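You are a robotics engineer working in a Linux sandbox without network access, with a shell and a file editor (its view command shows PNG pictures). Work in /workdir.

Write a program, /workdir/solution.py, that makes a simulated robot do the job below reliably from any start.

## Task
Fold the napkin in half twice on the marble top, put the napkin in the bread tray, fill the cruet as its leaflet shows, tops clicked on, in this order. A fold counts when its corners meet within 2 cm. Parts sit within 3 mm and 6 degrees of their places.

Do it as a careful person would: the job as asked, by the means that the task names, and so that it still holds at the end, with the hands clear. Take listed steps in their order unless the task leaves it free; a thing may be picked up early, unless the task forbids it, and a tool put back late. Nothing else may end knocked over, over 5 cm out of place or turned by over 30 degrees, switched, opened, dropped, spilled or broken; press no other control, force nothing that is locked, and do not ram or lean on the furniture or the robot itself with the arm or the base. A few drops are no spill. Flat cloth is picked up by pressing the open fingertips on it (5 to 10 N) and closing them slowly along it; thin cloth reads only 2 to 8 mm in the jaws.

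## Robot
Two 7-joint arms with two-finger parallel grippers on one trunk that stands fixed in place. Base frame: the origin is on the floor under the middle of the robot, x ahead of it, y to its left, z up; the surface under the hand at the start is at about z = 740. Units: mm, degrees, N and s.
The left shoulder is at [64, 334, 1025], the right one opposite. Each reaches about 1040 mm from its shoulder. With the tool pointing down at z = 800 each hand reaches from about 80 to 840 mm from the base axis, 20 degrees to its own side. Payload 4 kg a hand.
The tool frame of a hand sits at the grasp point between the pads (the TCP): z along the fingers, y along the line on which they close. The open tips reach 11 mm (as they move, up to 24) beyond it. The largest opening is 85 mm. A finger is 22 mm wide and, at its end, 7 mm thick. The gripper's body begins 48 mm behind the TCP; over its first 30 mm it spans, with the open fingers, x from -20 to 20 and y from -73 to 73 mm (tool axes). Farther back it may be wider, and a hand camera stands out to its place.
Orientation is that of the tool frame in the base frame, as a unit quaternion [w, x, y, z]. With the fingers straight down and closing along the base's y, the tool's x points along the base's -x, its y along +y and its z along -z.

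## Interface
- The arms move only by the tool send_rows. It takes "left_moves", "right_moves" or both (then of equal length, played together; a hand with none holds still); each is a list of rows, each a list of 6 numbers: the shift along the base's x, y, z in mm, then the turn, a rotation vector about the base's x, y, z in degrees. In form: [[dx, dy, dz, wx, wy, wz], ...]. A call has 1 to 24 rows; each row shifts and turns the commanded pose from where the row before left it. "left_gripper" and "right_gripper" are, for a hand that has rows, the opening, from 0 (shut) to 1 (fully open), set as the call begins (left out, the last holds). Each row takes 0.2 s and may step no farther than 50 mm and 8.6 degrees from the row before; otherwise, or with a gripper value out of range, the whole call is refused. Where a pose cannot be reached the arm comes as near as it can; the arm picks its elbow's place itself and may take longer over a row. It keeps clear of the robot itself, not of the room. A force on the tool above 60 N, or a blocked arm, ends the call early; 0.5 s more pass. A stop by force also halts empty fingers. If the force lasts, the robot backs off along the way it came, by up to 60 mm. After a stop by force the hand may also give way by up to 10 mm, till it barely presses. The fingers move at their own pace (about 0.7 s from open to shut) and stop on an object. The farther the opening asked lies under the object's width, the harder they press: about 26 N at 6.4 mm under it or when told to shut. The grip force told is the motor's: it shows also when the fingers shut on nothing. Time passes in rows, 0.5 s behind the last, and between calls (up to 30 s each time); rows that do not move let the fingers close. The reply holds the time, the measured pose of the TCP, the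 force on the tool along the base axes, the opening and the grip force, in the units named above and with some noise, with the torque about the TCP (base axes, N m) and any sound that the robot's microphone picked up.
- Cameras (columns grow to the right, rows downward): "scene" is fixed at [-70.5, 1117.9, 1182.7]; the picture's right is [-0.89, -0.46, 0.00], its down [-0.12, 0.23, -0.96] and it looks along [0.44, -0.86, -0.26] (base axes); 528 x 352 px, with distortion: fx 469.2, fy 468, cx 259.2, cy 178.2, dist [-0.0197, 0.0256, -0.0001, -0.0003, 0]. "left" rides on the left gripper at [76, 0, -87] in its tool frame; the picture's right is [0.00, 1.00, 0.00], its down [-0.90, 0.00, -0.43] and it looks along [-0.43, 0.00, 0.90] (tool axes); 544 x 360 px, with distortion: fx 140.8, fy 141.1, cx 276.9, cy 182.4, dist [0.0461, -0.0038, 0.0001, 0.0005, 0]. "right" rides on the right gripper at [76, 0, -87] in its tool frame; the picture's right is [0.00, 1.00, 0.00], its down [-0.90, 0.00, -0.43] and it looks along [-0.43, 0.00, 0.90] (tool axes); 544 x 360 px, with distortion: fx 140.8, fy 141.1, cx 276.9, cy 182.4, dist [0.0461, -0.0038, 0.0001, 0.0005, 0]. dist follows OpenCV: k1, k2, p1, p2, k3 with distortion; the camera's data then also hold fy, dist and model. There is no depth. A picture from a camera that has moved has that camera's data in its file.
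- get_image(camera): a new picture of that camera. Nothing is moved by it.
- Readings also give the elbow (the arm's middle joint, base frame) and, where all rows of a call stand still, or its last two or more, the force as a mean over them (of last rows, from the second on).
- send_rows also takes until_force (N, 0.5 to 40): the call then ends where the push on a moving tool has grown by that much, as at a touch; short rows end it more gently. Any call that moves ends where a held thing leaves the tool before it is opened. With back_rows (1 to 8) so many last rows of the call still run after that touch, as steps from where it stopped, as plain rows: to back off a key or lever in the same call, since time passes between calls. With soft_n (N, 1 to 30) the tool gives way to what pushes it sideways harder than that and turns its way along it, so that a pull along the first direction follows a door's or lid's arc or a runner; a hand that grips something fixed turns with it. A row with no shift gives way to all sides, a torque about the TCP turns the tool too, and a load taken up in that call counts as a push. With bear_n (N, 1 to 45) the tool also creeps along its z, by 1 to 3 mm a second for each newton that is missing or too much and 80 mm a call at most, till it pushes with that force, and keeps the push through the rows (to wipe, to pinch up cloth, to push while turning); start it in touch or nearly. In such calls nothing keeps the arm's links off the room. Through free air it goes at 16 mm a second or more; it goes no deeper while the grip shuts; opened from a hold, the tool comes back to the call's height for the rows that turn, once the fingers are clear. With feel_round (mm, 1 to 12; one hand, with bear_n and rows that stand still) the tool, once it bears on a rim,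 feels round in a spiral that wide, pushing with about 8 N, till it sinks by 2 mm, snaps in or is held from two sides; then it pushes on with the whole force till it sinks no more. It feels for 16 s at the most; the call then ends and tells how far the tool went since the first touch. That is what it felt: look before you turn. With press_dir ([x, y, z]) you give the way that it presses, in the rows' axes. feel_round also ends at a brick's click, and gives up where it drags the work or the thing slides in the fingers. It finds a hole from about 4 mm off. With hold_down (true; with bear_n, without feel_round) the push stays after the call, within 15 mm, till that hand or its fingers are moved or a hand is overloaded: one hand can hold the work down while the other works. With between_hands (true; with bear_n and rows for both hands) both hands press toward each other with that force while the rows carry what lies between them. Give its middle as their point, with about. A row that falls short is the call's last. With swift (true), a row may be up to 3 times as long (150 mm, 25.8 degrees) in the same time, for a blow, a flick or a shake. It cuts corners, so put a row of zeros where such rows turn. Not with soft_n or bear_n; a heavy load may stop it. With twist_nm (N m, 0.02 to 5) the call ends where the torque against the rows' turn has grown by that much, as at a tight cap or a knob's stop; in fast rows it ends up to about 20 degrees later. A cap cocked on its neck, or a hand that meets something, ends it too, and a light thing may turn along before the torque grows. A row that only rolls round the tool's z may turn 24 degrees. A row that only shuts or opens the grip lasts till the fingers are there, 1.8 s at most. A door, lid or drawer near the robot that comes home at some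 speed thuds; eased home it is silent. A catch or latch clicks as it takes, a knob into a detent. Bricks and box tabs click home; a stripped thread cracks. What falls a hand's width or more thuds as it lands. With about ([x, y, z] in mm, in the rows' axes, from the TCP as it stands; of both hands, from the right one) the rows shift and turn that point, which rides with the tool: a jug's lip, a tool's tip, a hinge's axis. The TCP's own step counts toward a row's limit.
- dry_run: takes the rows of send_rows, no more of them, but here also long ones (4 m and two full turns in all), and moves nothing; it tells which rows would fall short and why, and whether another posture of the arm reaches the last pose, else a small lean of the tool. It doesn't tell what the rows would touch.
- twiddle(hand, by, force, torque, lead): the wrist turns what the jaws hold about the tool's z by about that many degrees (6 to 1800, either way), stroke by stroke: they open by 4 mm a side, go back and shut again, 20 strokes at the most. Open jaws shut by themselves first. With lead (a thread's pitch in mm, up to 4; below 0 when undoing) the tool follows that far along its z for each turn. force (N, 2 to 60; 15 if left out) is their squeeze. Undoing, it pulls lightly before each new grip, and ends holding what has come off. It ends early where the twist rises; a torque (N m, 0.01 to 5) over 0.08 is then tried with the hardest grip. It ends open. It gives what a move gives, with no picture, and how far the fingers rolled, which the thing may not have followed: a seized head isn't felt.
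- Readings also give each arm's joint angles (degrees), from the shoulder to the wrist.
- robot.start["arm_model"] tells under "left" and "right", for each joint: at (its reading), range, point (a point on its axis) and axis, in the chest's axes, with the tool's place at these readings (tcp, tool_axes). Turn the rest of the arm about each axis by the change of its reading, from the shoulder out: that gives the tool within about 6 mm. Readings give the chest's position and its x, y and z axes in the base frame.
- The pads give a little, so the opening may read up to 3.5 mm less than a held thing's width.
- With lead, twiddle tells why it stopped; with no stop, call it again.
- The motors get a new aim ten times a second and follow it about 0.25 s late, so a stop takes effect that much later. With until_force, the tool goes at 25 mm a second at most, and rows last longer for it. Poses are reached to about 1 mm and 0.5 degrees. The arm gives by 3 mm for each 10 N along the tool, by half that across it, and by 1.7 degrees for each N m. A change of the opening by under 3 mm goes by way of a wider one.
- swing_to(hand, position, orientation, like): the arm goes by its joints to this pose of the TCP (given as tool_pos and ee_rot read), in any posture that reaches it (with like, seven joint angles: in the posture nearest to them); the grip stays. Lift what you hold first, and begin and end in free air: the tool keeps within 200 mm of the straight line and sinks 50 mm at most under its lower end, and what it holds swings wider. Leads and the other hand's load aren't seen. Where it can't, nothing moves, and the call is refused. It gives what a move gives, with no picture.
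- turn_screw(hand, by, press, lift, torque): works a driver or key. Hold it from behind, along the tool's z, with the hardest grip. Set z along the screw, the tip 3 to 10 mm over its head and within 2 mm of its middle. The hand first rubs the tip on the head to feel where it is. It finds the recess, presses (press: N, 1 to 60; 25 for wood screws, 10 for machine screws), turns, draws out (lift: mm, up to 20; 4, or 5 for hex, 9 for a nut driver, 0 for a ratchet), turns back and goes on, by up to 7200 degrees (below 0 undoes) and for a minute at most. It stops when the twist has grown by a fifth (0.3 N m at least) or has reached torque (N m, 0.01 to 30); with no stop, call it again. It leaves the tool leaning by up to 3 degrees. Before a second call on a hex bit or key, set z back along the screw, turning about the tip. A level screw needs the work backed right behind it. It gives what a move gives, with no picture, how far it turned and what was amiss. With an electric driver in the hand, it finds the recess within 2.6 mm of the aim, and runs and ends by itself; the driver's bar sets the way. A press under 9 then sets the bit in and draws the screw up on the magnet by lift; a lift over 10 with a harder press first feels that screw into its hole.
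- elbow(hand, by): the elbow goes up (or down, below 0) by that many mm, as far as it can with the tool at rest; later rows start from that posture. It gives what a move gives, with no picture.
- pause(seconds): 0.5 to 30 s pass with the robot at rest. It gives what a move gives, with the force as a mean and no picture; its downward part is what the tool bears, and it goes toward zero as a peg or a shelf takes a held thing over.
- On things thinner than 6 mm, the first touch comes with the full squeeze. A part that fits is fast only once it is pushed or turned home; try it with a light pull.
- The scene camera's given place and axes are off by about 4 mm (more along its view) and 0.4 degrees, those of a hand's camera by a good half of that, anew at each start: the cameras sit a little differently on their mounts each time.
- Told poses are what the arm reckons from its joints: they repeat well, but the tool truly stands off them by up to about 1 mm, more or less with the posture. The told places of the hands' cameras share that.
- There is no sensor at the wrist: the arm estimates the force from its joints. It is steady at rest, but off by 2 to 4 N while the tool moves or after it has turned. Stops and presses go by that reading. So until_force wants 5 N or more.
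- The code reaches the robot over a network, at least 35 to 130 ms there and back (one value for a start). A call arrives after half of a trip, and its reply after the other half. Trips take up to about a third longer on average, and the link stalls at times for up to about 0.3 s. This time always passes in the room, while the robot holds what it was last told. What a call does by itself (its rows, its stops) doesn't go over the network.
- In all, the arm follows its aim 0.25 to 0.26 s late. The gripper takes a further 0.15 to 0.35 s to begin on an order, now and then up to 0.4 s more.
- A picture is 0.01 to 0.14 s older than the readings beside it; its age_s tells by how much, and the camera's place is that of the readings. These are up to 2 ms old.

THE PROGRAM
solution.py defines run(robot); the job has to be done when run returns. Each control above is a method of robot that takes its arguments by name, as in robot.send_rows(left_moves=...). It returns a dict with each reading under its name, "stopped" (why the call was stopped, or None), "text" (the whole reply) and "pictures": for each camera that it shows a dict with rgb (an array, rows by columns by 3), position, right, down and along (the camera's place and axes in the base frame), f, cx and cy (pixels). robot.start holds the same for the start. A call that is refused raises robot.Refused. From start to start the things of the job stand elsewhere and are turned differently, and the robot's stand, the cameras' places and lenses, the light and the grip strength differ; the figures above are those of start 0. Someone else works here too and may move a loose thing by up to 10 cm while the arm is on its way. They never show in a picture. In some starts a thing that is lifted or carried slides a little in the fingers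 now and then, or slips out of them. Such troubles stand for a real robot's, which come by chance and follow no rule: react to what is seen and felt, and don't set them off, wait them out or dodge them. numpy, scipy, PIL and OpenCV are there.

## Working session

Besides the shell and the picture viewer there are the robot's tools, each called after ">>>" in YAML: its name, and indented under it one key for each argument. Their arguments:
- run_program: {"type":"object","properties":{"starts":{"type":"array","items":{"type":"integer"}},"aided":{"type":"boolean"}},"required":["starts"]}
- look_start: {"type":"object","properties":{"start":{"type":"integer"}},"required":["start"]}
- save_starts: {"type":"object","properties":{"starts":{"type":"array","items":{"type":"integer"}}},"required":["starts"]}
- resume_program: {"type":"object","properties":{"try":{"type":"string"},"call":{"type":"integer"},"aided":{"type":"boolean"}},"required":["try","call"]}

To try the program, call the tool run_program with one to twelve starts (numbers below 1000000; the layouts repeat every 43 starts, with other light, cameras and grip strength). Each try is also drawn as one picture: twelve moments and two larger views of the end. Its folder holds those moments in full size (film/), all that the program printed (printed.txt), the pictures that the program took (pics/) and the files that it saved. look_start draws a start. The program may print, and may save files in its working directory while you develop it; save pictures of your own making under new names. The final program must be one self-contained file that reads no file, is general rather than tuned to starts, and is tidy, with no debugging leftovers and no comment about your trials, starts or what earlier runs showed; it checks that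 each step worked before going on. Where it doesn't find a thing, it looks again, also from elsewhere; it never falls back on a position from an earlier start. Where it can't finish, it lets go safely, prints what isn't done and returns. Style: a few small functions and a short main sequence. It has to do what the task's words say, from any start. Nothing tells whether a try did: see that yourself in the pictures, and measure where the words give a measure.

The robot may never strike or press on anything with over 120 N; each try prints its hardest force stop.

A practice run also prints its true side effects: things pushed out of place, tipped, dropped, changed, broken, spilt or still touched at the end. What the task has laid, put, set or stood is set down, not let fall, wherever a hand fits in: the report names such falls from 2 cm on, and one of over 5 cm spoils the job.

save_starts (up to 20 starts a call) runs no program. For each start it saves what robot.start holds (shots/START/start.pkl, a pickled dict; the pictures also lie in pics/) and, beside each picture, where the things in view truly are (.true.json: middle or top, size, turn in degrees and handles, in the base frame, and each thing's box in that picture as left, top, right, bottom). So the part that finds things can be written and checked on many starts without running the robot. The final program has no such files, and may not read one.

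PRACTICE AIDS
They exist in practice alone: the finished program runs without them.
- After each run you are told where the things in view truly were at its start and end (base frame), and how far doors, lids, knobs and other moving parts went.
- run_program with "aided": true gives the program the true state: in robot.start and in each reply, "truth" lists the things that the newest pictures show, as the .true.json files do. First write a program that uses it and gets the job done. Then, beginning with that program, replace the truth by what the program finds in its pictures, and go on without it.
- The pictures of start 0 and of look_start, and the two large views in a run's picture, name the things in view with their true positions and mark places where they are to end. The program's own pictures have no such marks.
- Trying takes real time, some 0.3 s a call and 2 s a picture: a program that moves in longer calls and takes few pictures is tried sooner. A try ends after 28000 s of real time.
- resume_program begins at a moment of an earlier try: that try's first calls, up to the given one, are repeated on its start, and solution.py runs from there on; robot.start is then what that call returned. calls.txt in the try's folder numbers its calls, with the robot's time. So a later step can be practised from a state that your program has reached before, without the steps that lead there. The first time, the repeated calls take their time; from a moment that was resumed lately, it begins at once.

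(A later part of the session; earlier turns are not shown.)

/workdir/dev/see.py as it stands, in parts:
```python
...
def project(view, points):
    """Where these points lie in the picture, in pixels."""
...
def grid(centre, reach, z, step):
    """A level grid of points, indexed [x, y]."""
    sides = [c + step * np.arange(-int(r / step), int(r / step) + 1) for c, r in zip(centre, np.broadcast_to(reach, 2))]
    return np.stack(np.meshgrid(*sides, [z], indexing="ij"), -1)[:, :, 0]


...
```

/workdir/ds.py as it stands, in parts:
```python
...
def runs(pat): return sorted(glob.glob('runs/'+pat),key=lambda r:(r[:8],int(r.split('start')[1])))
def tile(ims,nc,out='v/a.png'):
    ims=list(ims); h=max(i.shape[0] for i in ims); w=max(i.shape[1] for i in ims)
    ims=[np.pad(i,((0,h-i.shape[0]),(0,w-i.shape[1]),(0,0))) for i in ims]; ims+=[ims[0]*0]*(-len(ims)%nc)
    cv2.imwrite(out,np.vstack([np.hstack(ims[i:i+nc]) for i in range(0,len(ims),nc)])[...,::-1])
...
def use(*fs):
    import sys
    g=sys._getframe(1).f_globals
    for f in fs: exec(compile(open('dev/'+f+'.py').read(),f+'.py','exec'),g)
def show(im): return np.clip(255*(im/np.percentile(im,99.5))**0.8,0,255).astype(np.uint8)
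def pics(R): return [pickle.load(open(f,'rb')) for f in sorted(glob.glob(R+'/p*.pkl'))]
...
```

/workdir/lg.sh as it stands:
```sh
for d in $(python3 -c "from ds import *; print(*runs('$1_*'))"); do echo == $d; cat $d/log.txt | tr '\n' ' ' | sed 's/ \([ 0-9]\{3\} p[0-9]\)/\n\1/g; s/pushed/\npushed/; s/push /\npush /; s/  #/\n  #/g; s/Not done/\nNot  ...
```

>>> run_program:
  starts: [141,153,131,164,168,184,196,174,207,179]
  aided: true

```text
start 141: the program ran to its end; ended at 185 s after 106 calls; force stops 0; side effects: none; picture: runs/033_start141/film.png
truly, at the start (base frame, mm): napkin middle [584.0, 28.0, 741.0], its own corners [[422.0, 154.0, 741.0], [450.0, -128.0, 741.0], [747.0, -106.0, 741.0], [717.0, 190.0, 741.0]], 100% lying open; marble top top [643.0, -15.0, 740.0], turned -90.0 degrees; tray top [472.0, 288.0, 745.0], turned -91.0 degrees; cruet stand middle [663.0, -267.0, 751.0], turned -14.0 degrees; oil bottle middle [393.0, -352.0, 791.0], turned -79.0 degrees; salt shaker middle [521.0, -200.0, 775.0], turned -160.0 degrees; chilli pot middle [535.0, -280.0, 767.0], turned 5.0 degrees; cheese pot middle [639.0, -399.0, 767.0], turned -161.0 degrees; bottle cap middle [574.0, -426.0, 748.0], turned -95.0 degrees; shaker top middle [517.0, -370.0, 749.0], turned 91.0 degrees; chilli pot lid middle [395.0, -216.0, 747.0], turned 146.0 degrees; cheese pot lid middle [439.0, -438.0, 747.0], turned -14.0 degrees; bread tray middle [472.0, 288.0, 757.0], turned -91.0 degrees
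truly, at the end (base frame, mm): napkin middle [481.0, 289.0, 748.0], its own corners [[537.0, 212.0, 750.0], [548.0, 212.0, 753.0], [551.0, 212.0, 749.0], [537.0, 215.0, 752.0]], 27% lying open; tray top [473.0, 306.0, 745.0], turned -90.0 degrees; cruet stand middle [663.0, -267.0, 751.0], turned -14.0 degrees; oil bottle middle [393.0, -352.0, 791.0], turned -79.0 degrees; salt shaker middle [521.0, -200.0, 775.0], turned -160.0 degrees; chilli pot middle [535.0, -280.0, 767.0], turned 5.0 degrees; cheese pot middle [639.0, -399.0, 767.0], turned -161.0 degrees; bottle cap middle [574.0, -426.0, 748.0], turned -95.0 degrees; shaker top middle [517.0, -370.0, 749.0], turned 91.0 degrees; chilli pot lid middle [395.0, -216.0, 747.0], turned 146.0 degrees; cheese pot lid middle [439.0, -438.0, 747.0], turned -14.0 degrees; bread tray middle [473.0, 306.0, 757.0], turned -90.0 degrees; label middle [588.0, 548.0, 816.0], turned -90.0 degrees; label feeder middle [641.0, 548.0, 777.0], turned -90.0 degrees; mailer right inner wall middle [455.0, 624.0, 741.0], turned to 0.0 degrees (shut 90.0, open 0.0)
truly, parts that move: mailer right inner wall turns from 90 (shut) to 0 (open) degrees: 0 at the start, 0 to 0 on the way, 0 at the end; mailer right lid wing turns from 90 (shut) to 0 (open) degrees: 0 at the start, 0 to 0 on the way, 0 at the end

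start 153: the program ran to its end; ended at 174 s after 104 calls; force stops 0; side effects: none; picture: runs/033_start153/film.png
truly, at the start (base frame, mm): napkin middle [542.0, 45.0, 741.0], its own corners [[382.0, 174.0, 741.0], [405.0, -107.0, 741.0], [702.0, -92.0, 741.0], [678.0, 205.0, 741.0]], 100% lying open; marble top top [593.0, -15.0, 740.0], turned -90.0 degrees; tray top [487.0, 304.0, 745.0], turned -71.0 degrees; cruet stand middle [636.0, -335.0, 751.0], turned -177.0 degrees; oil bottle middle [521.0, -234.0, 791.0], turned -78.0 degrees; salt shaker middle [453.0, -376.0, 775.0], turned -96.0 degrees; chilli pot middle [318.0, -382.0, 767.0], turned -8.0 degrees; cheese pot middle [347.0, -138.0, 767.0], turned -99.0 degrees; bottle cap middle [449.0, -240.0, 748.0], turned 160.0 degrees; shaker top middle [572.0, -165.0, 749.0], turned 17.0 degrees; chilli pot lid middle [472.0, -300.0, 747.0], turned 0.0 degrees; cheese pot lid middle [335.0, -227.0, 747.0], turned 25.0 degrees; bread tray middle [487.0, 304.0, 757.0], turned -71.0 degrees; cruet leaflet middle [820.0, -116.0, 873.0], turned -89.0 degrees
truly, at the end (base frame, mm): napkin middle [481.0, 322.0, 749.0], its own corners [[553.0, 264.0, 768.0], [552.0, 264.0, 766.0], [554.0, 264.0, 762.0], [562.0, 272.0, 759.0]], 26% lying open; marble top top [593.0, -15.0, 740.0], turned -90.0 degrees; tray top [476.0, 337.0, 745.0], turned -71.0 degrees; cruet stand middle [636.0, -335.0, 751.0], turned -177.0 degrees; oil bottle middle [521.0, -234.0, 791.0], turned -78.0 degrees; salt shaker middle [453.0, -376.0, 775.0], turned -96.0 degrees; chilli pot middle [318.0, -382.0, 767.0], turned -8.0 degrees; cheese pot middle [347.0, -138.0, 767.0], turned -99.0 degrees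; bottle cap middle [449.0, -240.0, 748.0], turned 160.0 degrees; shaker top middle [572.0, -165.0, 749.0], turned 17.0 degrees; chilli pot lid middle [472.0, -300.0, 747.0], turned 0.0 degrees; cheese pot lid middle [335.0, -227.0, 747.0], turned 25.0 degrees; bread tray middle [476.0, 337.0, 757.0], turned -71.0 degrees; label middle [538.0, 548.0, 816.0], turned -90.0 degrees; label feeder middle [591.0, 548.0, 777.0], turned -90.0 degrees; mailer right inner wall middle [406.0, 624.0, 741.0], turned to 0.0 degrees (shut 90.0, open 0.0)
truly, parts that move: mailer right inner wall turns from 90 (shut) to 0 (open) degrees: 0 at the start, 0 to 0 on the way, 0 at the end

start 131: the program ran to its end; ended at 211 s after 111 calls; force stops 0; side effects: none; picture: runs/033_start131/film.png
truly, at the start (base frame, mm): napkin middle [652.0, -69.0, 741.0], its own corners [[482.0, 47.0, 741.0], [528.0, -233.0, 741.0], [823.0, -193.0, 741.0], [774.0, 101.0, 741.0]], 100% lying open; marble top top [743.0, -115.0, 740.0], turned -90.0 degrees; tray top [719.0, 214.0, 745.0], turned -76.0 degrees; cruet stand middle [753.0, -374.0, 751.0], turned -7.0 degrees; oil bottle middle [487.0, -493.0, 791.0], turned 44.0 degrees; salt shaker middle [494.0, -254.0, 775.0], turned -24.0 degrees; chilli pot middle [813.0, -511.0, 767.0], turned 133.0 degrees; cheese pot middle [559.0, -525.0, 767.0], turned 16.0 degrees; bottle cap middle [607.0, -344.0, 748.0], turned 93.0 degrees; shaker top middle [474.0, -354.0, 749.0], turned -12.0 degrees; chilli pot lid middle [612.0, -429.0, 747.0], turned 15.0 degrees; cheese pot lid middle [600.0, -276.0, 747.0], turned -97.0 degrees; bread tray middle [719.0, 214.0, 757.0], turned -76.0 degrees
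truly, at the end (base frame, mm): napkin middle [732.0, 209.0, 749.0], its own corners [[692.0, 122.0, 764.0], [699.0, 122.0, 764.0], [699.0, 122.0, 762.0], [693.0, 125.0, 763.0]], 26% lying open; marble top top [743.0, -115.0, 740.0], turned -90.0 degrees; tray top [718.0, 224.0, 745.0], turned -76.0 degrees; cruet stand middle [753.0, -374.0, 751.0], turned -7.0 degrees; oil bottle middle [487.0, -493.0, 791.0], turned 44.0 degrees; salt shaker middle [494.0, -254.0, 775.0], turned -24.0 degrees; chilli pot middle [813.0, -511.0, 767.0], turned 133.0 degrees; cheese pot middle [559.0, -525.0, 767.0], turned 16.0 degrees; bottle cap middle [607.0, -344.0, 748.0], turned 93.0 degrees; shaker top middle [474.0, -354.0, 749.0], turned -12.0 degrees; chilli pot lid middle [612.0, -429.0, 747.0], turned 15.0 degrees; cheese pot lid middle [600.0, -276.0, 747.0], turned -97.0 degrees; bread tray middle [718.0, 224.0, 757.0], turned -76.0 degrees; label middle [688.0, 448.0, 816.0], turned -90.0 degrees; label feeder middle [741.0, 448.0, 777.0], turned -90.0 degrees
truly, parts that move: mailer right inner wall turns from 90 (shut) to 0 (open) degrees: 0 at the start, 0 to 0 on the way, 0 at the end; mailer right wall top turns from 90 (shut) to 0 (open) degrees: 0 at the start, 0 to 0 on the way, 0 at the end

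start 164: the program ran to its end; ended at 179 s after 100 calls; force stops 0; side effects: none; picture: runs/033_start164/film.png
truly, at the start (base frame, mm): napkin middle [623.0, 32.0, 741.0], its own corners [[458.0, 154.0, 741.0], [493.0, -127.0, 741.0], [789.0, -98.0, 741.0], [752.0, 197.0, 741.0]], 100% lying open; marble top top [743.0, -15.0, 740.0], turned -90.0 degrees; tray top [737.0, 362.0, 745.0], turned -95.0 degrees; cruet stand middle [780.0, -278.0, 751.0], turned -24.0 degrees; oil bottle middle [634.0, -231.0, 791.0], turned -42.0 degrees; salt shaker middle [463.0, -404.0, 775.0], turned -148.0 degrees; chilli pot middle [580.0, -349.0, 767.0], turned -130.0 degrees; cheese pot middle [439.0, -238.0, 767.0], turned 6.0 degrees; bottle cap middle [564.0, -159.0, 748.0], turned -172.0 degrees; shaker top middle [556.0, -435.0, 749.0], turned 87.0 degrees; chilli pot lid middle [557.0, -270.0, 747.0], turned -40.0 degrees; cheese pot lid middle [679.0, -407.0, 747.0], turned -165.0 degrees
truly, at the end (base frame, mm): napkin middle [746.0, 356.0, 749.0], its own corners [[665.0, 292.0, 749.0], [679.0, 288.0, 747.0], [679.0, 288.0, 746.0], [676.0, 287.0, 748.0]], 25% lying open; marble top top [743.0, -15.0, 740.0], turned -90.0 degrees; tray top [737.0, 362.0, 745.0], turned -95.0 degrees; cruet stand middle [780.0, -278.0, 751.0], turned -24.0 degrees; oil bottle middle [634.0, -231.0, 791.0], turned -42.0 degrees; salt shaker middle [463.0, -404.0, 775.0], turned -148.0 degrees; chilli pot middle [580.0, -349.0, 767.0], turned -130.0 degrees; cheese pot middle [439.0, -238.0, 767.0], turned 6.0 degrees; bottle cap middle [564.0, -159.0, 748.0], turned -172.0 degrees; shaker top middle [556.0, -435.0, 749.0], turned 87.0 degrees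; chilli pot lid middle [557.0, -270.0, 747.0], turned -40.0 degrees; cheese pot lid middle [679.0, -407.0, 747.0], turned -165.0 degrees; bread tray middle [737.0, 362.0, 757.0], turned -95.0 degrees; label middle [688.0, 548.0, 816.0], turned -90.0 degrees; label feeder middle [741.0, 548.0, 777.0], turned -90.0 degrees; mailer right inner wall middle [555.0, 624.0, 741.0], turned to 0.0 degrees (shut 90.0, open 0.0)
truly, parts that move: mailer right inner wall turns from 90 (shut) to 0 (open) degrees: 0 at the start, 0 to 0 on the way, 0 at the end; mailer right wall top turns from 90 (shut) to 0 (open) degrees: 0 at the start, 0 to 0 on the way, 0 at the end; mailer right lid wing turns from 90 (shut) to 0 (open) degrees: 0 at the start, 0 to 0 on the way, 0 at the end

start 168: the program ran to its end; ended at 199 s after 106 calls; force stops 0; side effects: none; picture: runs/033_start168/film.png
truly, at the start (base frame, mm): napkin middle [550.0, -16.0, 741.0], its own corners [[378.0, 98.0, 741.0], [429.0, -181.0, 741.0], [723.0, -136.0, 741.0], [672.0, 152.0, 741.0]], 99% lying open; marble top top [643.0, -65.0, 740.0], turned -90.0 degrees; tray top [668.0, 252.0, 745.0], turned -93.0 degrees; cruet stand middle [676.0, -280.0, 751.0], turned -68.0 degrees; oil bottle middle [498.0, -418.0, 791.0], turned 162.0 degrees; salt shaker middle [428.0, -482.0, 775.0], turned 113.0 degrees; chilli pot middle [669.0, -433.0, 767.0], turned -141.0 degrees; cheese pot middle [501.0, -341.0, 767.0], turned 105.0 degrees; bottle cap middle [378.0, -172.0, 748.0], turned -124.0 degrees; shaker top middle [443.0, -237.0, 749.0], turned 33.0 degrees; chilli pot lid middle [359.0, -312.0, 747.0], turned 121.0 degrees; cheese pot lid middle [541.0, -248.0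, 747.0], turned 60.0 degrees; cruet leaflet middle [879.0, -250.0, 873.0], turned -90.0 degrees
truly, at the end (base frame, mm): napkin middle [675.0, 277.0, 749.0], its own corners [[598.0, 215.0, 748.0], [604.0, 209.0, 747.0], [606.0, 209.0, 746.0], [600.0, 212.0, 752.0]], 25% lying open; marble top top [643.0, -65.0, 740.0], turned -90.0 degrees; tray top [669.0, 283.0, 745.0], turned -94.0 degrees; cruet stand middle [676.0, -280.0, 751.0], turned -68.0 degrees; oil bottle middle [498.0, -418.0, 791.0], turned 162.0 degrees; salt shaker middle [428.0, -482.0, 775.0], turned 113.0 degrees; chilli pot middle [669.0, -433.0, 767.0], turned -141.0 degrees; cheese pot middle [501.0, -341.0, 767.0], turned 105.0 degrees; bottle cap middle [378.0, -172.0, 748.0], turned -124.0 degrees; shaker top middle [443.0, -237.0, 749.0], turned 33.0 degrees; chilli pot lid middle [359.0, -312.0, 747.0], turned 121.0 degrees; cheese pot lid middle [541.0, -248.0, 747.0], turned 60.0 degrees; bread tray middle [669.0, 283.0, 757.0], turned -94.0 degrees; label middle [588.0, 498.0, 816.0], turned -90.0 degrees; label feeder middle [641.0, 498.0, 777.0], turned -90.0 degrees
truly, parts that move: mailer right inner wall turns from 90 (shut) to 0 (open) degrees: 0 at the start, 0 to 0 on the way, 0 at the end; mailer right lid wing turns from 90 (shut) to 0 (open) degrees: 0 at the start, 0 to 0 on the way, 0 at the end; mailer right wall top turns from 90 (shut) to 0 (open) degrees: 0 at the start, 0 to 0 on the way, 0 at the end

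start 184: the program ran to its end; ended at 197 s after 106 calls; force stops 0; side effects: none; picture: runs/033_start184/film.png
truly, at the start (base frame, mm): napkin middle [584.0, 28.0, 741.0], its own corners [[422.0, 154.0, 741.0], [450.0, -128.0, 741.0], [747.0, -106.0, 741.0], [717.0, 190.0, 741.0]], 100% lying open; marble top top [643.0, -15.0, 740.0], turned -90.0 degrees; tray top [472.0, 288.0, 745.0], turned -91.0 degrees; cruet stand middle [663.0, -267.0, 751.0], turned -14.0 degrees; oil bottle middle [393.0, -352.0, 791.0], turned -79.0 degrees; salt shaker middle [521.0, -200.0, 775.0], turned -160.0 degrees; chilli pot middle [535.0, -280.0, 767.0], turned 5.0 degrees; cheese pot middle [639.0, -399.0, 767.0], turned -161.0 degrees; bottle cap middle [574.0, -426.0, 748.0], turned -95.0 degrees; shaker top middle [517.0, -370.0, 749.0], turned 91.0 degrees; chilli pot lid middle [395.0, -216.0, 747.0], turned 146.0 degrees; cheese pot lid middle [439.0, -438.0, 747.0], turned -14.0 degrees; bread tray middle [472.0, 288.0, 757.0], turned -91.0 degrees
truly, at the end (base frame, mm): napkin middle [468.0, 294.0, 749.0], its own corners [[513.0, 214.0, 762.0], [517.0, 213.0, 764.0], [518.0, 213.0, 761.0], [519.0, 216.0, 762.0]], 25% lying open; marble top top [643.0, -15.0, 740.0], turned -90.0 degrees; tray top [471.0, 309.0, 745.0], turned -92.0 degrees; cruet stand middle [663.0, -267.0, 751.0], turned -14.0 degrees; oil bottle middle [393.0, -352.0, 791.0], turned -79.0 degrees; salt shaker middle [521.0, -200.0, 775.0], turned -160.0 degrees; chilli pot middle [535.0, -280.0, 767.0], turned 5.0 degrees; cheese pot middle [639.0, -399.0, 767.0], turned -161.0 degrees; bottle cap middle [574.0, -426.0, 748.0], turned -95.0 degrees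; shaker top middle [517.0, -370.0, 749.0], turned 91.0 degrees; chilli pot lid middle [395.0, -216.0, 747.0], turned 146.0 degrees; cheese pot lid middle [439.0, -438.0, 747.0], turned -14.0 degrees; bread tray middle [471.0, 309.0, 757.0], turned -92.0 degrees; label middle [588.0, 548.0, 816.0], turned -90.0 degrees; label feeder middle [641.0, 548.0, 777.0], turned -90.0 degrees; mailer right inner wall middle [455.0, 624.0, 741.0], turned to 0.0 degrees (shut 90.0, open 0.0)
truly, parts that move: mailer right inner wall turns from 90 (shut) to 0 (open) degrees: 0 at the start, 0 to 0 on the way, 0 at the end

start 196: the program ran to its end; ended at 183 s after 106 calls; force stops 0; side effects: none; picture: runs/033_start196/film.png
truly, at the start (base frame, mm): napkin middle [542.0, 45.0, 741.0], its own corners [[382.0, 174.0, 741.0], [405.0, -107.0, 741.0], [702.0, -92.0, 741.0], [678.0, 205.0, 741.0]], 100% lying open; marble top top [593.0, -15.0, 740.0], turned -90.0 degrees; tray top [487.0, 304.0, 745.0], turned -71.0 degrees; cruet stand middle [636.0, -335.0, 751.0], turned -177.0 degrees; oil bottle middle [521.0, -234.0, 791.0], turned -78.0 degrees; salt shaker middle [453.0, -376.0, 775.0], turned -96.0 degrees; chilli pot middle [318.0, -382.0, 767.0], turned -8.0 degrees; cheese pot middle [347.0, -138.0, 767.0], turned -99.0 degrees; bottle cap middle [449.0, -240.0, 748.0], turned 160.0 degrees; shaker top middle [572.0, -165.0, 749.0], turned 17.0 degrees; chilli pot lid middle [472.0, -300.0, 747.0], turned 0.0 degrees; cheese pot lid middle [335.0, -227.0, 747.0], turned 25.0 degrees; bread tray middle [487.0, 304.0, 757.0], turned -71.0 degrees
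truly, at the end (base frame, mm): napkin middle [494.0, 344.0, 748.0], its own corners [[587.0, 306.0, 748.0], [587.0, 306.0, 747.0], [587.0, 308.0, 746.0], [585.0, 310.0, 749.0]], 25% lying open; marble top top [593.0, -15.0, 740.0], turned -90.0 degrees; tray top [477.0, 336.0, 745.0], turned -70.0 degrees; cruet stand middle [636.0, -335.0, 751.0], turned -177.0 degrees; oil bottle middle [521.0, -234.0, 791.0], turned -78.0 degrees; salt shaker middle [453.0, -376.0, 775.0], turned -96.0 degrees; chilli pot middle [318.0, -382.0, 767.0], turned -8.0 degrees; cheese pot middle [347.0, -138.0, 767.0], turned -99.0 degrees; bottle cap middle [449.0, -240.0, 748.0], turned 160.0 degrees; shaker top middle [572.0, -165.0, 749.0], turned 17.0 degrees; chilli pot lid middle [472.0, -300.0, 747.0], turned 0.0 degrees; cheese pot lid middle [335.0, -227.0, 747.0], turned 25.0 degrees; bread tray middle [477.0, 336.0, 757.0], turned -70.0 degrees; label middle [538.0, 548.0, 816.0], turned -90.0 degrees; label feeder middle [591.0, 548.0, 777.0], turned -90.0 degrees; mailer right inner wall middle [406.0, 624.0, 741.0], turned to 0.0 degrees (shut 90.0, open 0.0)
truly, parts that move: mailer right inner wall turns from 90 (shut) to 0 (open) degrees: 0 at the start, 0 to 0 on the way, 0 at the end

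start 174: the program ran to its end; ended at 194 s after 111 calls; force stops 0; side effects: none; picture: runs/033_start174/film.png
truly, at the start (base frame, mm): napkin middle [652.0, -70.0, 741.0], its own corners [[482.0, 47.0, 741.0], [528.0, -233.0, 741.0], [823.0, -193.0, 741.0], [774.0, 101.0, 741.0]], 100% lying open; marble top top [743.0, -115.0, 740.0], turned -90.0 degrees; tray top [720.0, 214.0, 745.0], turned -76.0 degrees; cruet stand middle [753.0, -375.0, 751.0], turned -7.0 degrees; oil bottle middle [486.0, -493.0, 791.0], turned 44.0 degrees; salt shaker middle [494.0, -255.0, 775.0], turned -24.0 degrees; chilli pot middle [813.0, -511.0, 767.0], turned 133.0 degrees; cheese pot middle [559.0, -526.0, 767.0], turned 16.0 degrees; bottle cap middle [607.0, -344.0, 748.0], turned 93.0 degrees; shaker top middle [474.0, -354.0, 749.0], turned -12.0 degrees; chilli pot lid middle [612.0, -429.0, 747.0], turned 15.0 degrees; cheese pot lid middle [600.0, -277.0, 747.0], turned -97.0 degrees
truly, at the end (base frame, mm): napkin middle [708.0, 215.0, 748.0], its own corners [[646.0, 135.0, 752.0], [645.0, 135.0, 746.0], [647.0, 134.0, 746.0], [658.0, 137.0, 753.0]], 25% lying open; marble top top [743.0, -115.0, 740.0], turned -90.0 degrees; tray top [718.0, 219.0, 745.0], turned -76.0 degrees; cruet stand middle [753.0, -375.0, 751.0], turned -7.0 degrees; oil bottle middle [486.0, -493.0, 791.0], turned 44.0 degrees; salt shaker middle [494.0, -255.0, 775.0], turned -24.0 degrees; chilli pot middle [813.0, -511.0, 767.0], turned 133.0 degrees; cheese pot middle [559.0, -526.0, 767.0], turned 16.0 degrees; bottle cap middle [607.0, -344.0, 748.0], turned 93.0 degrees; shaker top middle [474.0, -354.0, 749.0], turned -12.0 degrees; chilli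 pot lid middle [612.0, -429.0, 747.0], turned 15.0 degrees; cheese pot lid middle [600.0, -277.0, 747.0], turned -97.0 degrees; bread tray middle [718.0, 219.0, 757.0], turned -76.0 degrees; label middle [688.0, 448.0, 816.0], turned -90.0 degrees; label feeder middle [741.0, 448.0, 777.0], turned -90.0 degrees
truly, parts that move: mailer right inner wall turns from 90 (shut) to 0 (open) degrees: 0 at the start, 0 to 0 on the way, 0 at the end; mailer right wall top turns from 90 (shut) to 0 (open) degrees: 0 at the start, 0 to 0 on the way, 0 at the end

start 207: the program ran to its end; ended at 176 s after 98 calls; force stops 0; side effects: none; picture: runs/033_start207/film.png
truly, at the start (base frame, mm): napkin middle [623.0, 32.0, 741.0], its own corners [[458.0, 154.0, 741.0], [493.0, -127.0, 741.0], [789.0, -98.0, 741.0], [752.0, 197.0, 741.0]], 100% lying open; marble top top [743.0, -15.0, 740.0], turned -90.0 degrees; tray top [737.0, 362.0, 745.0], turned -95.0 degrees; cruet stand middle [780.0, -278.0, 751.0], turned -24.0 degrees; oil bottle middle [634.0, -231.0, 791.0], turned -42.0 degrees; salt shaker middle [463.0, -404.0, 775.0], turned -148.0 degrees; chilli pot middle [580.0, -349.0, 767.0], turned -130.0 degrees; cheese pot middle [439.0, -238.0, 767.0], turned 6.0 degrees; bottle cap middle [564.0, -159.0, 748.0], turned -172.0 degrees; shaker top middle [556.0, -435.0, 749.0], turned 87.0 degrees; chilli pot lid middle [557.0, -270.0, 747.0], turned -40.0 degrees; cheese pot lid middle [679.0, -407.0, 747.0], turned -165.0 degrees
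truly, at the end (base frame, mm): napkin middle [727.0, 363.0, 749.0], its own corners [[641.0, 313.0, 751.0], [642.0, 307.0, 746.0], [643.0, 306.0, 746.0], [655.0, 308.0, 753.0]], 26% lying open; marble top top [743.0, -15.0, 740.0], turned -90.0 degrees; tray top [737.0, 362.0, 745.0], turned -95.0 degrees; cruet stand middle [780.0, -278.0, 751.0], turned -24.0 degrees; oil bottle middle [634.0, -231.0, 791.0], turned -42.0 degrees; salt shaker middle [463.0, -404.0, 775.0], turned -148.0 degrees; chilli pot middle [580.0, -349.0, 767.0], turned -130.0 degrees; cheese pot middle [439.0, -238.0, 767.0], turned 6.0 degrees; bottle cap middle [564.0, -159.0, 748.0], turned -172.0 degrees; shaker top middle [556.0, -435.0, 749.0], turned 87.0 degrees; chilli pot lid middle [557.0, -270.0, 747.0], turned -40.0 degrees; cheese pot lid middle [679.0, -407.0, 747.0], turned -165.0 degrees; bread tray middle [737.0, 362.0, 757.0], turned -95.0 degrees; label middle [688.0, 548.0, 816.0], turned -90.0 degrees; label feeder middle [741.0, 548.0, 777.0], turned -90.0 degrees
truly, parts that move: mailer right inner wall turns from 90 (shut) to 0 (open) degrees: 0 at the start, 0 to 0 on the way, 0 at the end; mailer right lid wing turns from 90 (shut) to 0 (open) degrees: 0 at the start, 0 to 0 on the way, 0 at the end

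start 179: the program ran to its end; ended at 192 s after 106 calls; force stops 0; side effects: none; picture: runs/033_start179/film.png
truly, at the start (base frame, mm): napkin middle [508.0, -53.0, 741.0], its own corners [[350.0, 79.0, 741.0], [369.0, -204.0, 741.0], [667.0, -191.0, 741.0], [645.0, 104.0, 741.0]], 99% lying open; marble top top [593.0, -115.0, 740.0], turned -90.0 degrees; tray top [506.0, 230.0, 745.0], turned -119.0 degrees; cruet stand middle [560.0, -343.0, 751.0], turned -94.0 degrees; oil bottle middle [457.0, -517.0, 791.0], turned 46.0 degrees; salt shaker middle [420.0, -352.0, 775.0], turned -30.0 degrees; chilli pot middle [323.0, -352.0, 767.0], turned -125.0 degrees; cheese pot middle [594.0, -489.0, 767.0], turned -147.0 degrees; bottle cap middle [352.0, -414.0, 748.0], turned 175.0 degrees; shaker top middle [315.0, -238.0, 749.0], turned 23.0 degrees; chilli pot lid middle [363.0, -486.0, 747.0], turned -3.0 degrees; cheese pot lid middle [413.0, -425.0, 747.0], turned -86.0 degrees; bread tray middle [506.0, 230.0, 757.0], turned -119.0 degrees; cruet leaflet middle [807.0, -314.0, 873.0], turned -91.0 degrees
truly, at the end (base frame, mm): napkin middle [531.0, 244.0, 748.0], its own corners [[555.0, 149.0, 750.0], [556.0, 146.0, 747.0], [558.0, 145.0, 746.0], [560.0, 154.0, 752.0]], 26% lying open; marble top top [593.0, -115.0, 740.0], turned -90.0 degrees; tray top [523.0, 260.0, 745.0], turned -118.0 degrees; cruet stand middle [560.0, -343.0, 751.0], turned -94.0 degrees; oil bottle middle [457.0, -517.0, 791.0], turned 46.0 degrees; salt shaker middle [420.0, -352.0, 775.0], turned -30.0 degrees; chilli pot middle [323.0, -352.0, 767.0], turned -125.0 degrees; cheese pot middle [594.0, -489.0, 767.0], turned -147.0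 degrees; bottle cap middle [352.0, -414.0, 748.0], turned 175.0 degrees; shaker top middle [315.0, -238.0, 749.0], turned 23.0 degrees; chilli pot lid middle [363.0, -486.0, 747.0], turned -3.0 degrees; cheese pot lid middle [413.0, -425.0, 747.0], turned -86.0 degrees; bread tray middle [523.0, 260.0, 757.0], turned -118.0 degrees; label middle [538.0, 448.0, 816.0], turned -90.0 degrees; label feeder middle [591.0, 448.0, 777.0], turned -90.0 degrees; cruet leaflet middle [807.0, -314.0, 873.0], turned -91.0 degrees
truly, parts that move: mailer right inner wall turns from 90 (shut) to 0 (open) degrees: 0 at the start, 0 to 0 on the way, 0 at the end
```

```bash
cd /workdir; bash lg.sh 033 'FOLD|TRAY|#|pinch F|Not' 130; for d in runs/033*; do grep -h -o '^gap [-0-9.]\{4\}' $d/log.txt | tr '\n' ' '; done
```

```text
== runs/033_start131
130 p18 FOLD pull 110 [[5, -4, 0], [-1, 0, 2]] max 6 766.0 0.51
167 p22 FOLD pull 0 [[-2, 0, 1], [-2, -8, 3], [-5, -3, 7]] max 9 758.0 0.26
206 p26 TRAY [-211.    0.] [[0, 0, 2], [-2, -7, 2], [-4, -5, 1]] max 7 764.0 0.26 off [ 14. -15.]
== runs/033_start141
111 p17 FOLD pull 0 [[4, -3, 0], [-1, 2, 3]] max 5 752.0 0.51
144 p20 FOLD pull 0 [[0, 1, 1], [-3, 1, 2], [1, 8, 5]] max 9 757.0 0.27
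182 p24 TRAY [-135.    0.] [[-3, 0, 4], [-14, 0, 1], [-14, 3, 3]] max 14 765.0 0.27 off [  8. -17.]
== runs/033_start153
103 p16 FOLD pull 0 [[2, -4, 0], [-2, 1, 3]] max 4 752.0 0.52
135 p19 FOLD pull 0 [[-2, 1, 1], [-2, 2, 2], [-1, 4, 2]] max 4 756.0 0.26
172 p23 TRAY [-117.    0.] [[-2, 1, 4], [-1, 0, 6], [10, 5, -3]] max 15 768.0 0.26 off [  5. -15.]
== runs/033_start164
 99 p14 FOLD pull 30 [[4, -1, 1], [1, 1, 4]] max 4 754.0 0.51
133 p18 FOLD pull 0 [[-1, 2, 1], [0, -7, 6], [-10, 1, 7]] max 13 764.0 0.26
174 p23 TRAY [-229.    4.] [[0, 0, 1], [-3, -14, 3], [1, -3, 2]] max 14 773.0 0.25 off [ 9. -6.]
== runs/033_start168
118 p17 FOLD pull 0 [[3, -4, 0], [-1, 1, 3]] max 5 752.0 0.51
153 p20 FOLD pull 0 [[-1, 1, 1], [-2, -5, 1], [-2, -2, 5]] max 6 757.0 0.26
193 p24 TRAY [-229.    0.] [[0, -2, 1], [-5, -8, 2], [-3, -6, 6]] max 10 777.0 0.25 off [ 6. -6.]
== runs/033_start174
118 p18 FOLD pull 110 [[6, -5, 14], [1, 0, 3]] max 16 757.0 0.5
150 p22 FOLD pull 0 [[0, 1, 0], [5, 5, 3], [-1, 8, 8]] max 11 760.0 0.27
189 p26 TRAY [-211.    0.] [[-1, -2, 0], [-1, -1, 6], [0, 11, 7]] max 14 764.0 0.25 off [-10.  -4.]
== runs/033_start179
117 p17 FOLD pull 0 [[3, -3, 0], [-1, 1, 3]] max 4 752.0 0.51
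149 p20 FOLD pull 0 [[-1, 2, 1], [-4, 4, 3], [1, 12, 7]] max 13 757.0 0.27
188 p24 TRAY [-163.    0.] [[-2, 0, 1], [-5, 2, 4], [-2, 9, 6]] max 11 764.0 0.26 off [  8. -16.]
== runs/033_start184
121 p17 FOLD pull 0 [[4, -3, 0], [-2, 0, 3]] max 5 752.0 0.52
156 p20 FOLD pull 0 [[-3, 2, 1], [-4, 1, 3], [0, 8, 4]] max 9 760.0 0.27
194 p24 TRAY [-137.    0.] [[-1, 0, 3], [-5, 1, 1], [1, 3, 1]] max 6 772.0 0.25 off [ -3. -15.]
== runs/033_start196
111 p16 FOLD pull 0 [[4, -3, 0], [0, 1, 1]] max 5 753.0 0.51
143 p19 FOLD pull 0 [[0, 1, 1], [-3, -2, 1], [-9, 1, 2]] max 9 759.0 0.27
181 p24 TRAY [-115.    0.] [[-1, -2, 1], [-1, -2, 2], [-1, 3, 3]] max 4 769.0 0.25 off [17.  8.]
== runs/033_start207
 92 p14 FOLD pull 30 [[3, -2, 0], [0, 1, 3]] max 3 753.0 0.51
128 p18 FOLD pull 0 [[-1, 2, 1], [-4, 1, 3], [-3, 5, 7]] max 9 756.0 0.27
171 p22 TRAY [-231.    6.] [[-1, -1, 0], [-7, -3, 5], [-3, 12, 7]] max 15 765.0 0.26 off [-10.   1.]
gap 23.1 gap 26.7 gap 15.9 gap 34.0 gap -5.5 gap 28.8 gap 66.8 gap 3.19 gap 30.7 gap 24.4 gap 22.9 gap 1.18 gap 28.5 gap 14.9 gap 35.0 gap -4.6 gap 28.2 gap 64.7 
```

```bash
cd /workdir; cat > th.py <<'E'
import sys
from ds import *
use('see')
ims=[]
for R in runs(sys.argv[1]+'_*'):
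    L=pics(R); k=[int(l.split()[1][1:]) for l in open(R+'/log.txt') if ' TRAY ' in l]
    if not k: continue
    v,T,h,c=L[min(k[-1]+int(sys.argv[2]),len(L))-1]
    P=grid(T['bread tray']['centre'][:2],145,750,1.0)[::-1,::-1]
    im=show(cv2.remap(v['rgb'],project(v,P).astype('f4'),None,cv2.INTER_CUBIC)); cv2.putText(im,R.split('start')[1]+' %.0f'%T['napkin']['top_z'],(5,20),0,.6,(255,0,0),2); ims.append(im)
tile(ims,6 if len(ims)>10 else 5)
E
python3 th.py 033 1
```

```text
(no output)
```

View /workdir/v/a.png

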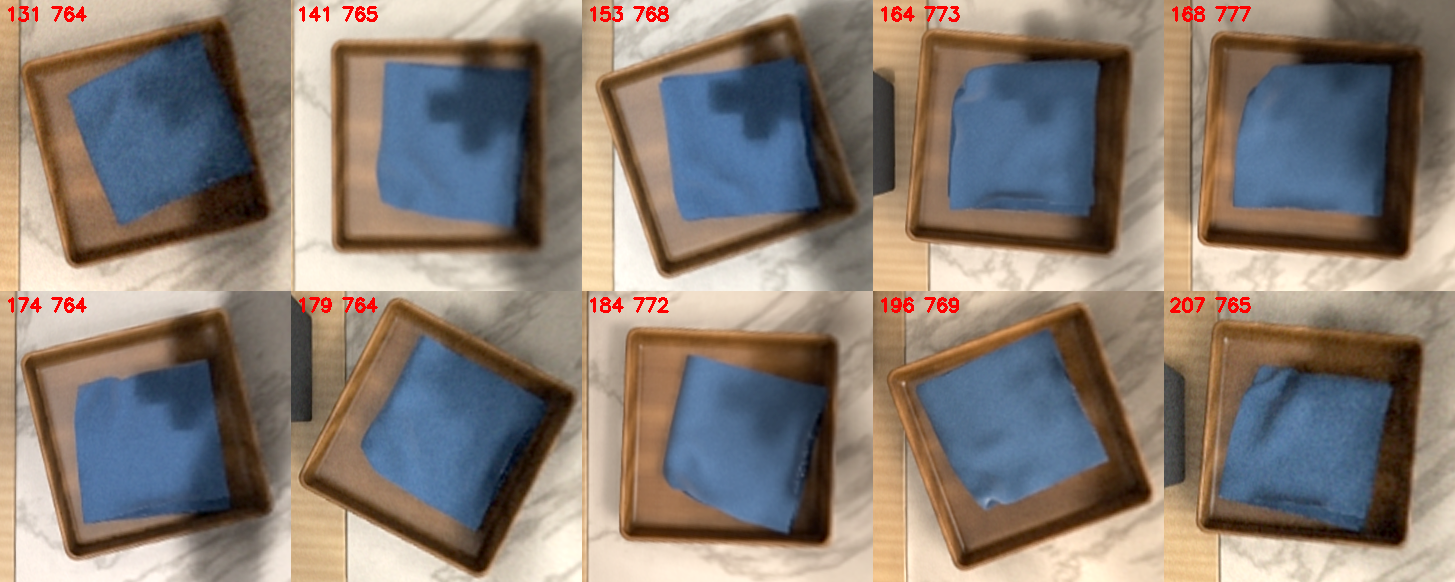

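```bash
cd /workdir && wc -l dev/*.py && cat dev/core.py && cat mk.py
```

```text
    99 dev/base.py
    36 dev/cl.py
    35 dev/cl2.py
   144 dev/core.py
    89 dev/dbg.py
    16 dev/e1.py
    27 dev/e10.py
     7 dev/e11.py
    10 dev/e12.py
    23 dev/e2.py
    27 dev/e3.py
    52 dev/e4.py
    25 dev/e5.py
    19 dev/e6.py
    22 dev/e7.py
    22 dev/e8.py
    11 dev/e9.py
   530 dev/job.py
   468 dev/job1.py
   471 dev/job2.py
   252 dev/see.py
    23 dev/see0.py
   247 dev/see1.py
    60 dev/x1.py
    17 dev/x2.py
    22 dev/x3.py
    16 dev/x4.py
  2770 total
"""Fold the napkin twice, lay it in the bread tray, fill the cruet and click its tops on.

Lengths are in mm and angles in degrees, in the base frame. A pose is (x, y, z, yaw, lean):
the tool points down, is turned by yaw and leans about the line on which its fingers close.
"""
from collections import namedtuple
from functools import lru_cache

import cv2
import numpy as np
from scipy.optimize import least_squares
from scipy.spatial.transform import Rotation

TABLE, TRAVEL = 740.0, 935.0
UP = np.array([0.0, 0.0, 1.0])
BOTH = ("left", "right")
SHOULDER = {"left": np.array([64, 334, 1025]), "right": np.array([64, -334, 1025])}
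HOME = {"left": (450, 300, 1000, -90, 0), "right": (450, -300, 1000, -90, 0)}
HOME_JOINTS = {"left": [4, 14, 0, 99, 0, 67, -94], "right": [4, 14, 0, 99, 0, 67, 86]}
ARM_REACH, HAND_LENGTH = 722, 309


class GiveUp(Exception):
    """A step can't be done."""


# ---------------------------------------------------------------- motion

def heading(angle):
    """The level unit vector at this angle from the x axis."""
    return np.array([np.cos(np.radians(angle)), np.sin(np.radians(angle))])


def bearing(vector):
    return np.degrees(np.arctan2(vector[1], vector[0]))


def distance(a, b):
    """The level distance between points."""
    return np.linalg.norm(np.asarray(a)[..., :2] - np.asarray(b)[..., :2], axis=-1)


def orientation(pose):
    return Rotation.from_euler("ZY", [pose[3], pose[4] + 180], degrees=True)


def tip_length(gap):
    """How far the fingertips reach beyond the TCP at this opening."""
    return 24 - 13 * (max(gap - 10, 0) / 75) ** 2


def spare_reach(hand, pose):
    wrist = pose[:3] - orientation(pose).apply(HAND_LENGTH * UP)
    return ARM_REACH - np.linalg.norm(wrist - SHOULDER[hand])


def within_reach(hand, pose):
    """The pose, drawn back along x as far as the arm needs."""
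    pose = np.array(pose, float)
    while spare_reach(hand, pose) < 10 and pose[0] > 300:
        pose[0] -= 5
    return pose


class Rig:
    """The robot, with the pose that each hand was last told and its latest readings."""

    def __init__(self, robot):
        self.robot, self.state = robot, robot.start
        self.aim, self.turn = {}, {}
        self.camera_error = {hand: np.zeros(6) for hand in BOTH}
        self.snaps = 0

    def call(self, control, **arguments):
        self.state = getattr(self.robot, control)(**arguments)
        self.snaps += any(line.startswith("heard") and "snap" in line for line in self.state["text"].splitlines())
        return self.state

    def position(self, hand):
        return np.array(self.state[hand + "_tool_pos"], float)

    def rotation(self, hand):
        return Rotation.from_quat(np.roll(self.state[hand + "_ee_rot"], -1))

    def gap(self, hand):
        return self.state[hand + "_finger_gap"]

    def sync(self, hand):
        """Take the measured pose as the aim, its yaw counted as the wrist's range has it."""
        self.turn[hand] = self.rotation(hand)
        axes = self.turn[hand].as_matrix()
        middle = bearing(self.position(hand) - SHOULDER[hand]) - 180
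        yaw = (bearing(axes[:, 1]) - 90 - middle + 180) % 360 - 180 + middle
        self.aim[hand] = np.r_[self.position(hand), yaw, np.degrees(np.arcsin(axes[2, 0]))]

    def swing_home(self, hand):
        """Bring the arm to its home pose with the elbow up, clear of the wall."""
        self.call("swing_to", hand=hand, position=list(HOME[hand][:3]), like=HOME_JOINTS[hand],
                  orientation=np.roll(orientation(HOME[hand]).as_quat(), 1).tolist())
        self.sync(hand)

    def follow(self, paths, gap=None, **options):
        """Take each hand through its poses, one a row. Returns why it stopped, or None."""
        for hand, poses in paths.items():
            rows = options[hand + "_moves"] = []
            for pose in poses:
                turn = (orientation(pose) * self.turn[hand].inv()).as_rotvec(degrees=True)
                rows.append(np.r_[pose[:3] - self.aim[hand][:3], turn].tolist())
                self.aim[hand], self.turn[hand] = np.array(pose, float), orientation(pose)
            if gap is not None:
                options[hand + "_gripper"] = float(np.clip(gap / 85, 0, 1))
        stopped = self.call("send_rows", **options)["stopped"]
        for hand in paths:
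            if stopped or "bear_n" in options or distance(self.position(hand), self.aim[hand]) > 6:
                self.sync(hand)
        return stopped

    def move(self, goals, step=40, rows=1, **options):
        """Take each hand straight to its goal; what a goal leaves out stays as it is."""
        for _ in range(5):
            ways = {hand: np.r_[goal, self.aim[hand][len(goal):]] - self.aim[hand] for hand, goal in goals.items()}
            count = max(rows, *(int(max(np.linalg.norm(way[:3]) / step, np.linalg.norm(way[3:]) / 7)) + 1
                                for way in ways.values()))
            share = np.arange(1, count + 1)[:24, None] / count
            stopped = self.follow({hand: self.aim[hand] + share * way for hand, way in ways.items()}, **options)
            if stopped or count <= 24:
                break
        return stopped

    def go(self, hand, goal, **options):
        return self.move({hand: goal}, **options)

    def shift(self, hands, by=(0, 0), rise=0, **options):
        return self.move({hand: self.aim[hand][:3] + np.r_[by, rise] for hand in hands}, **options)

    def level(self, hands, z, **options):
        return self.move({hand: np.r_[self.aim[hand][:2], z] for hand in hands}, **options)

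    def picture(self, hand):
        view = dict(self.robot.get_image(camera=hand)["pictures"][hand])
        view["axes"] = np.array([view["right"], view["down"], view["along"]], float)
        view["tool"], view["gap"] = (self.position(hand), self.rotation(hand)), self.gap(hand)
        return prepare(corrected(view, self.camera_error[hand]))

import sys
open('solution.py','w').write('\n\n'.join(open('dev/'+f+'.py').read().rstrip('\n')+'\n' for f in sys.argv[1:]))
```

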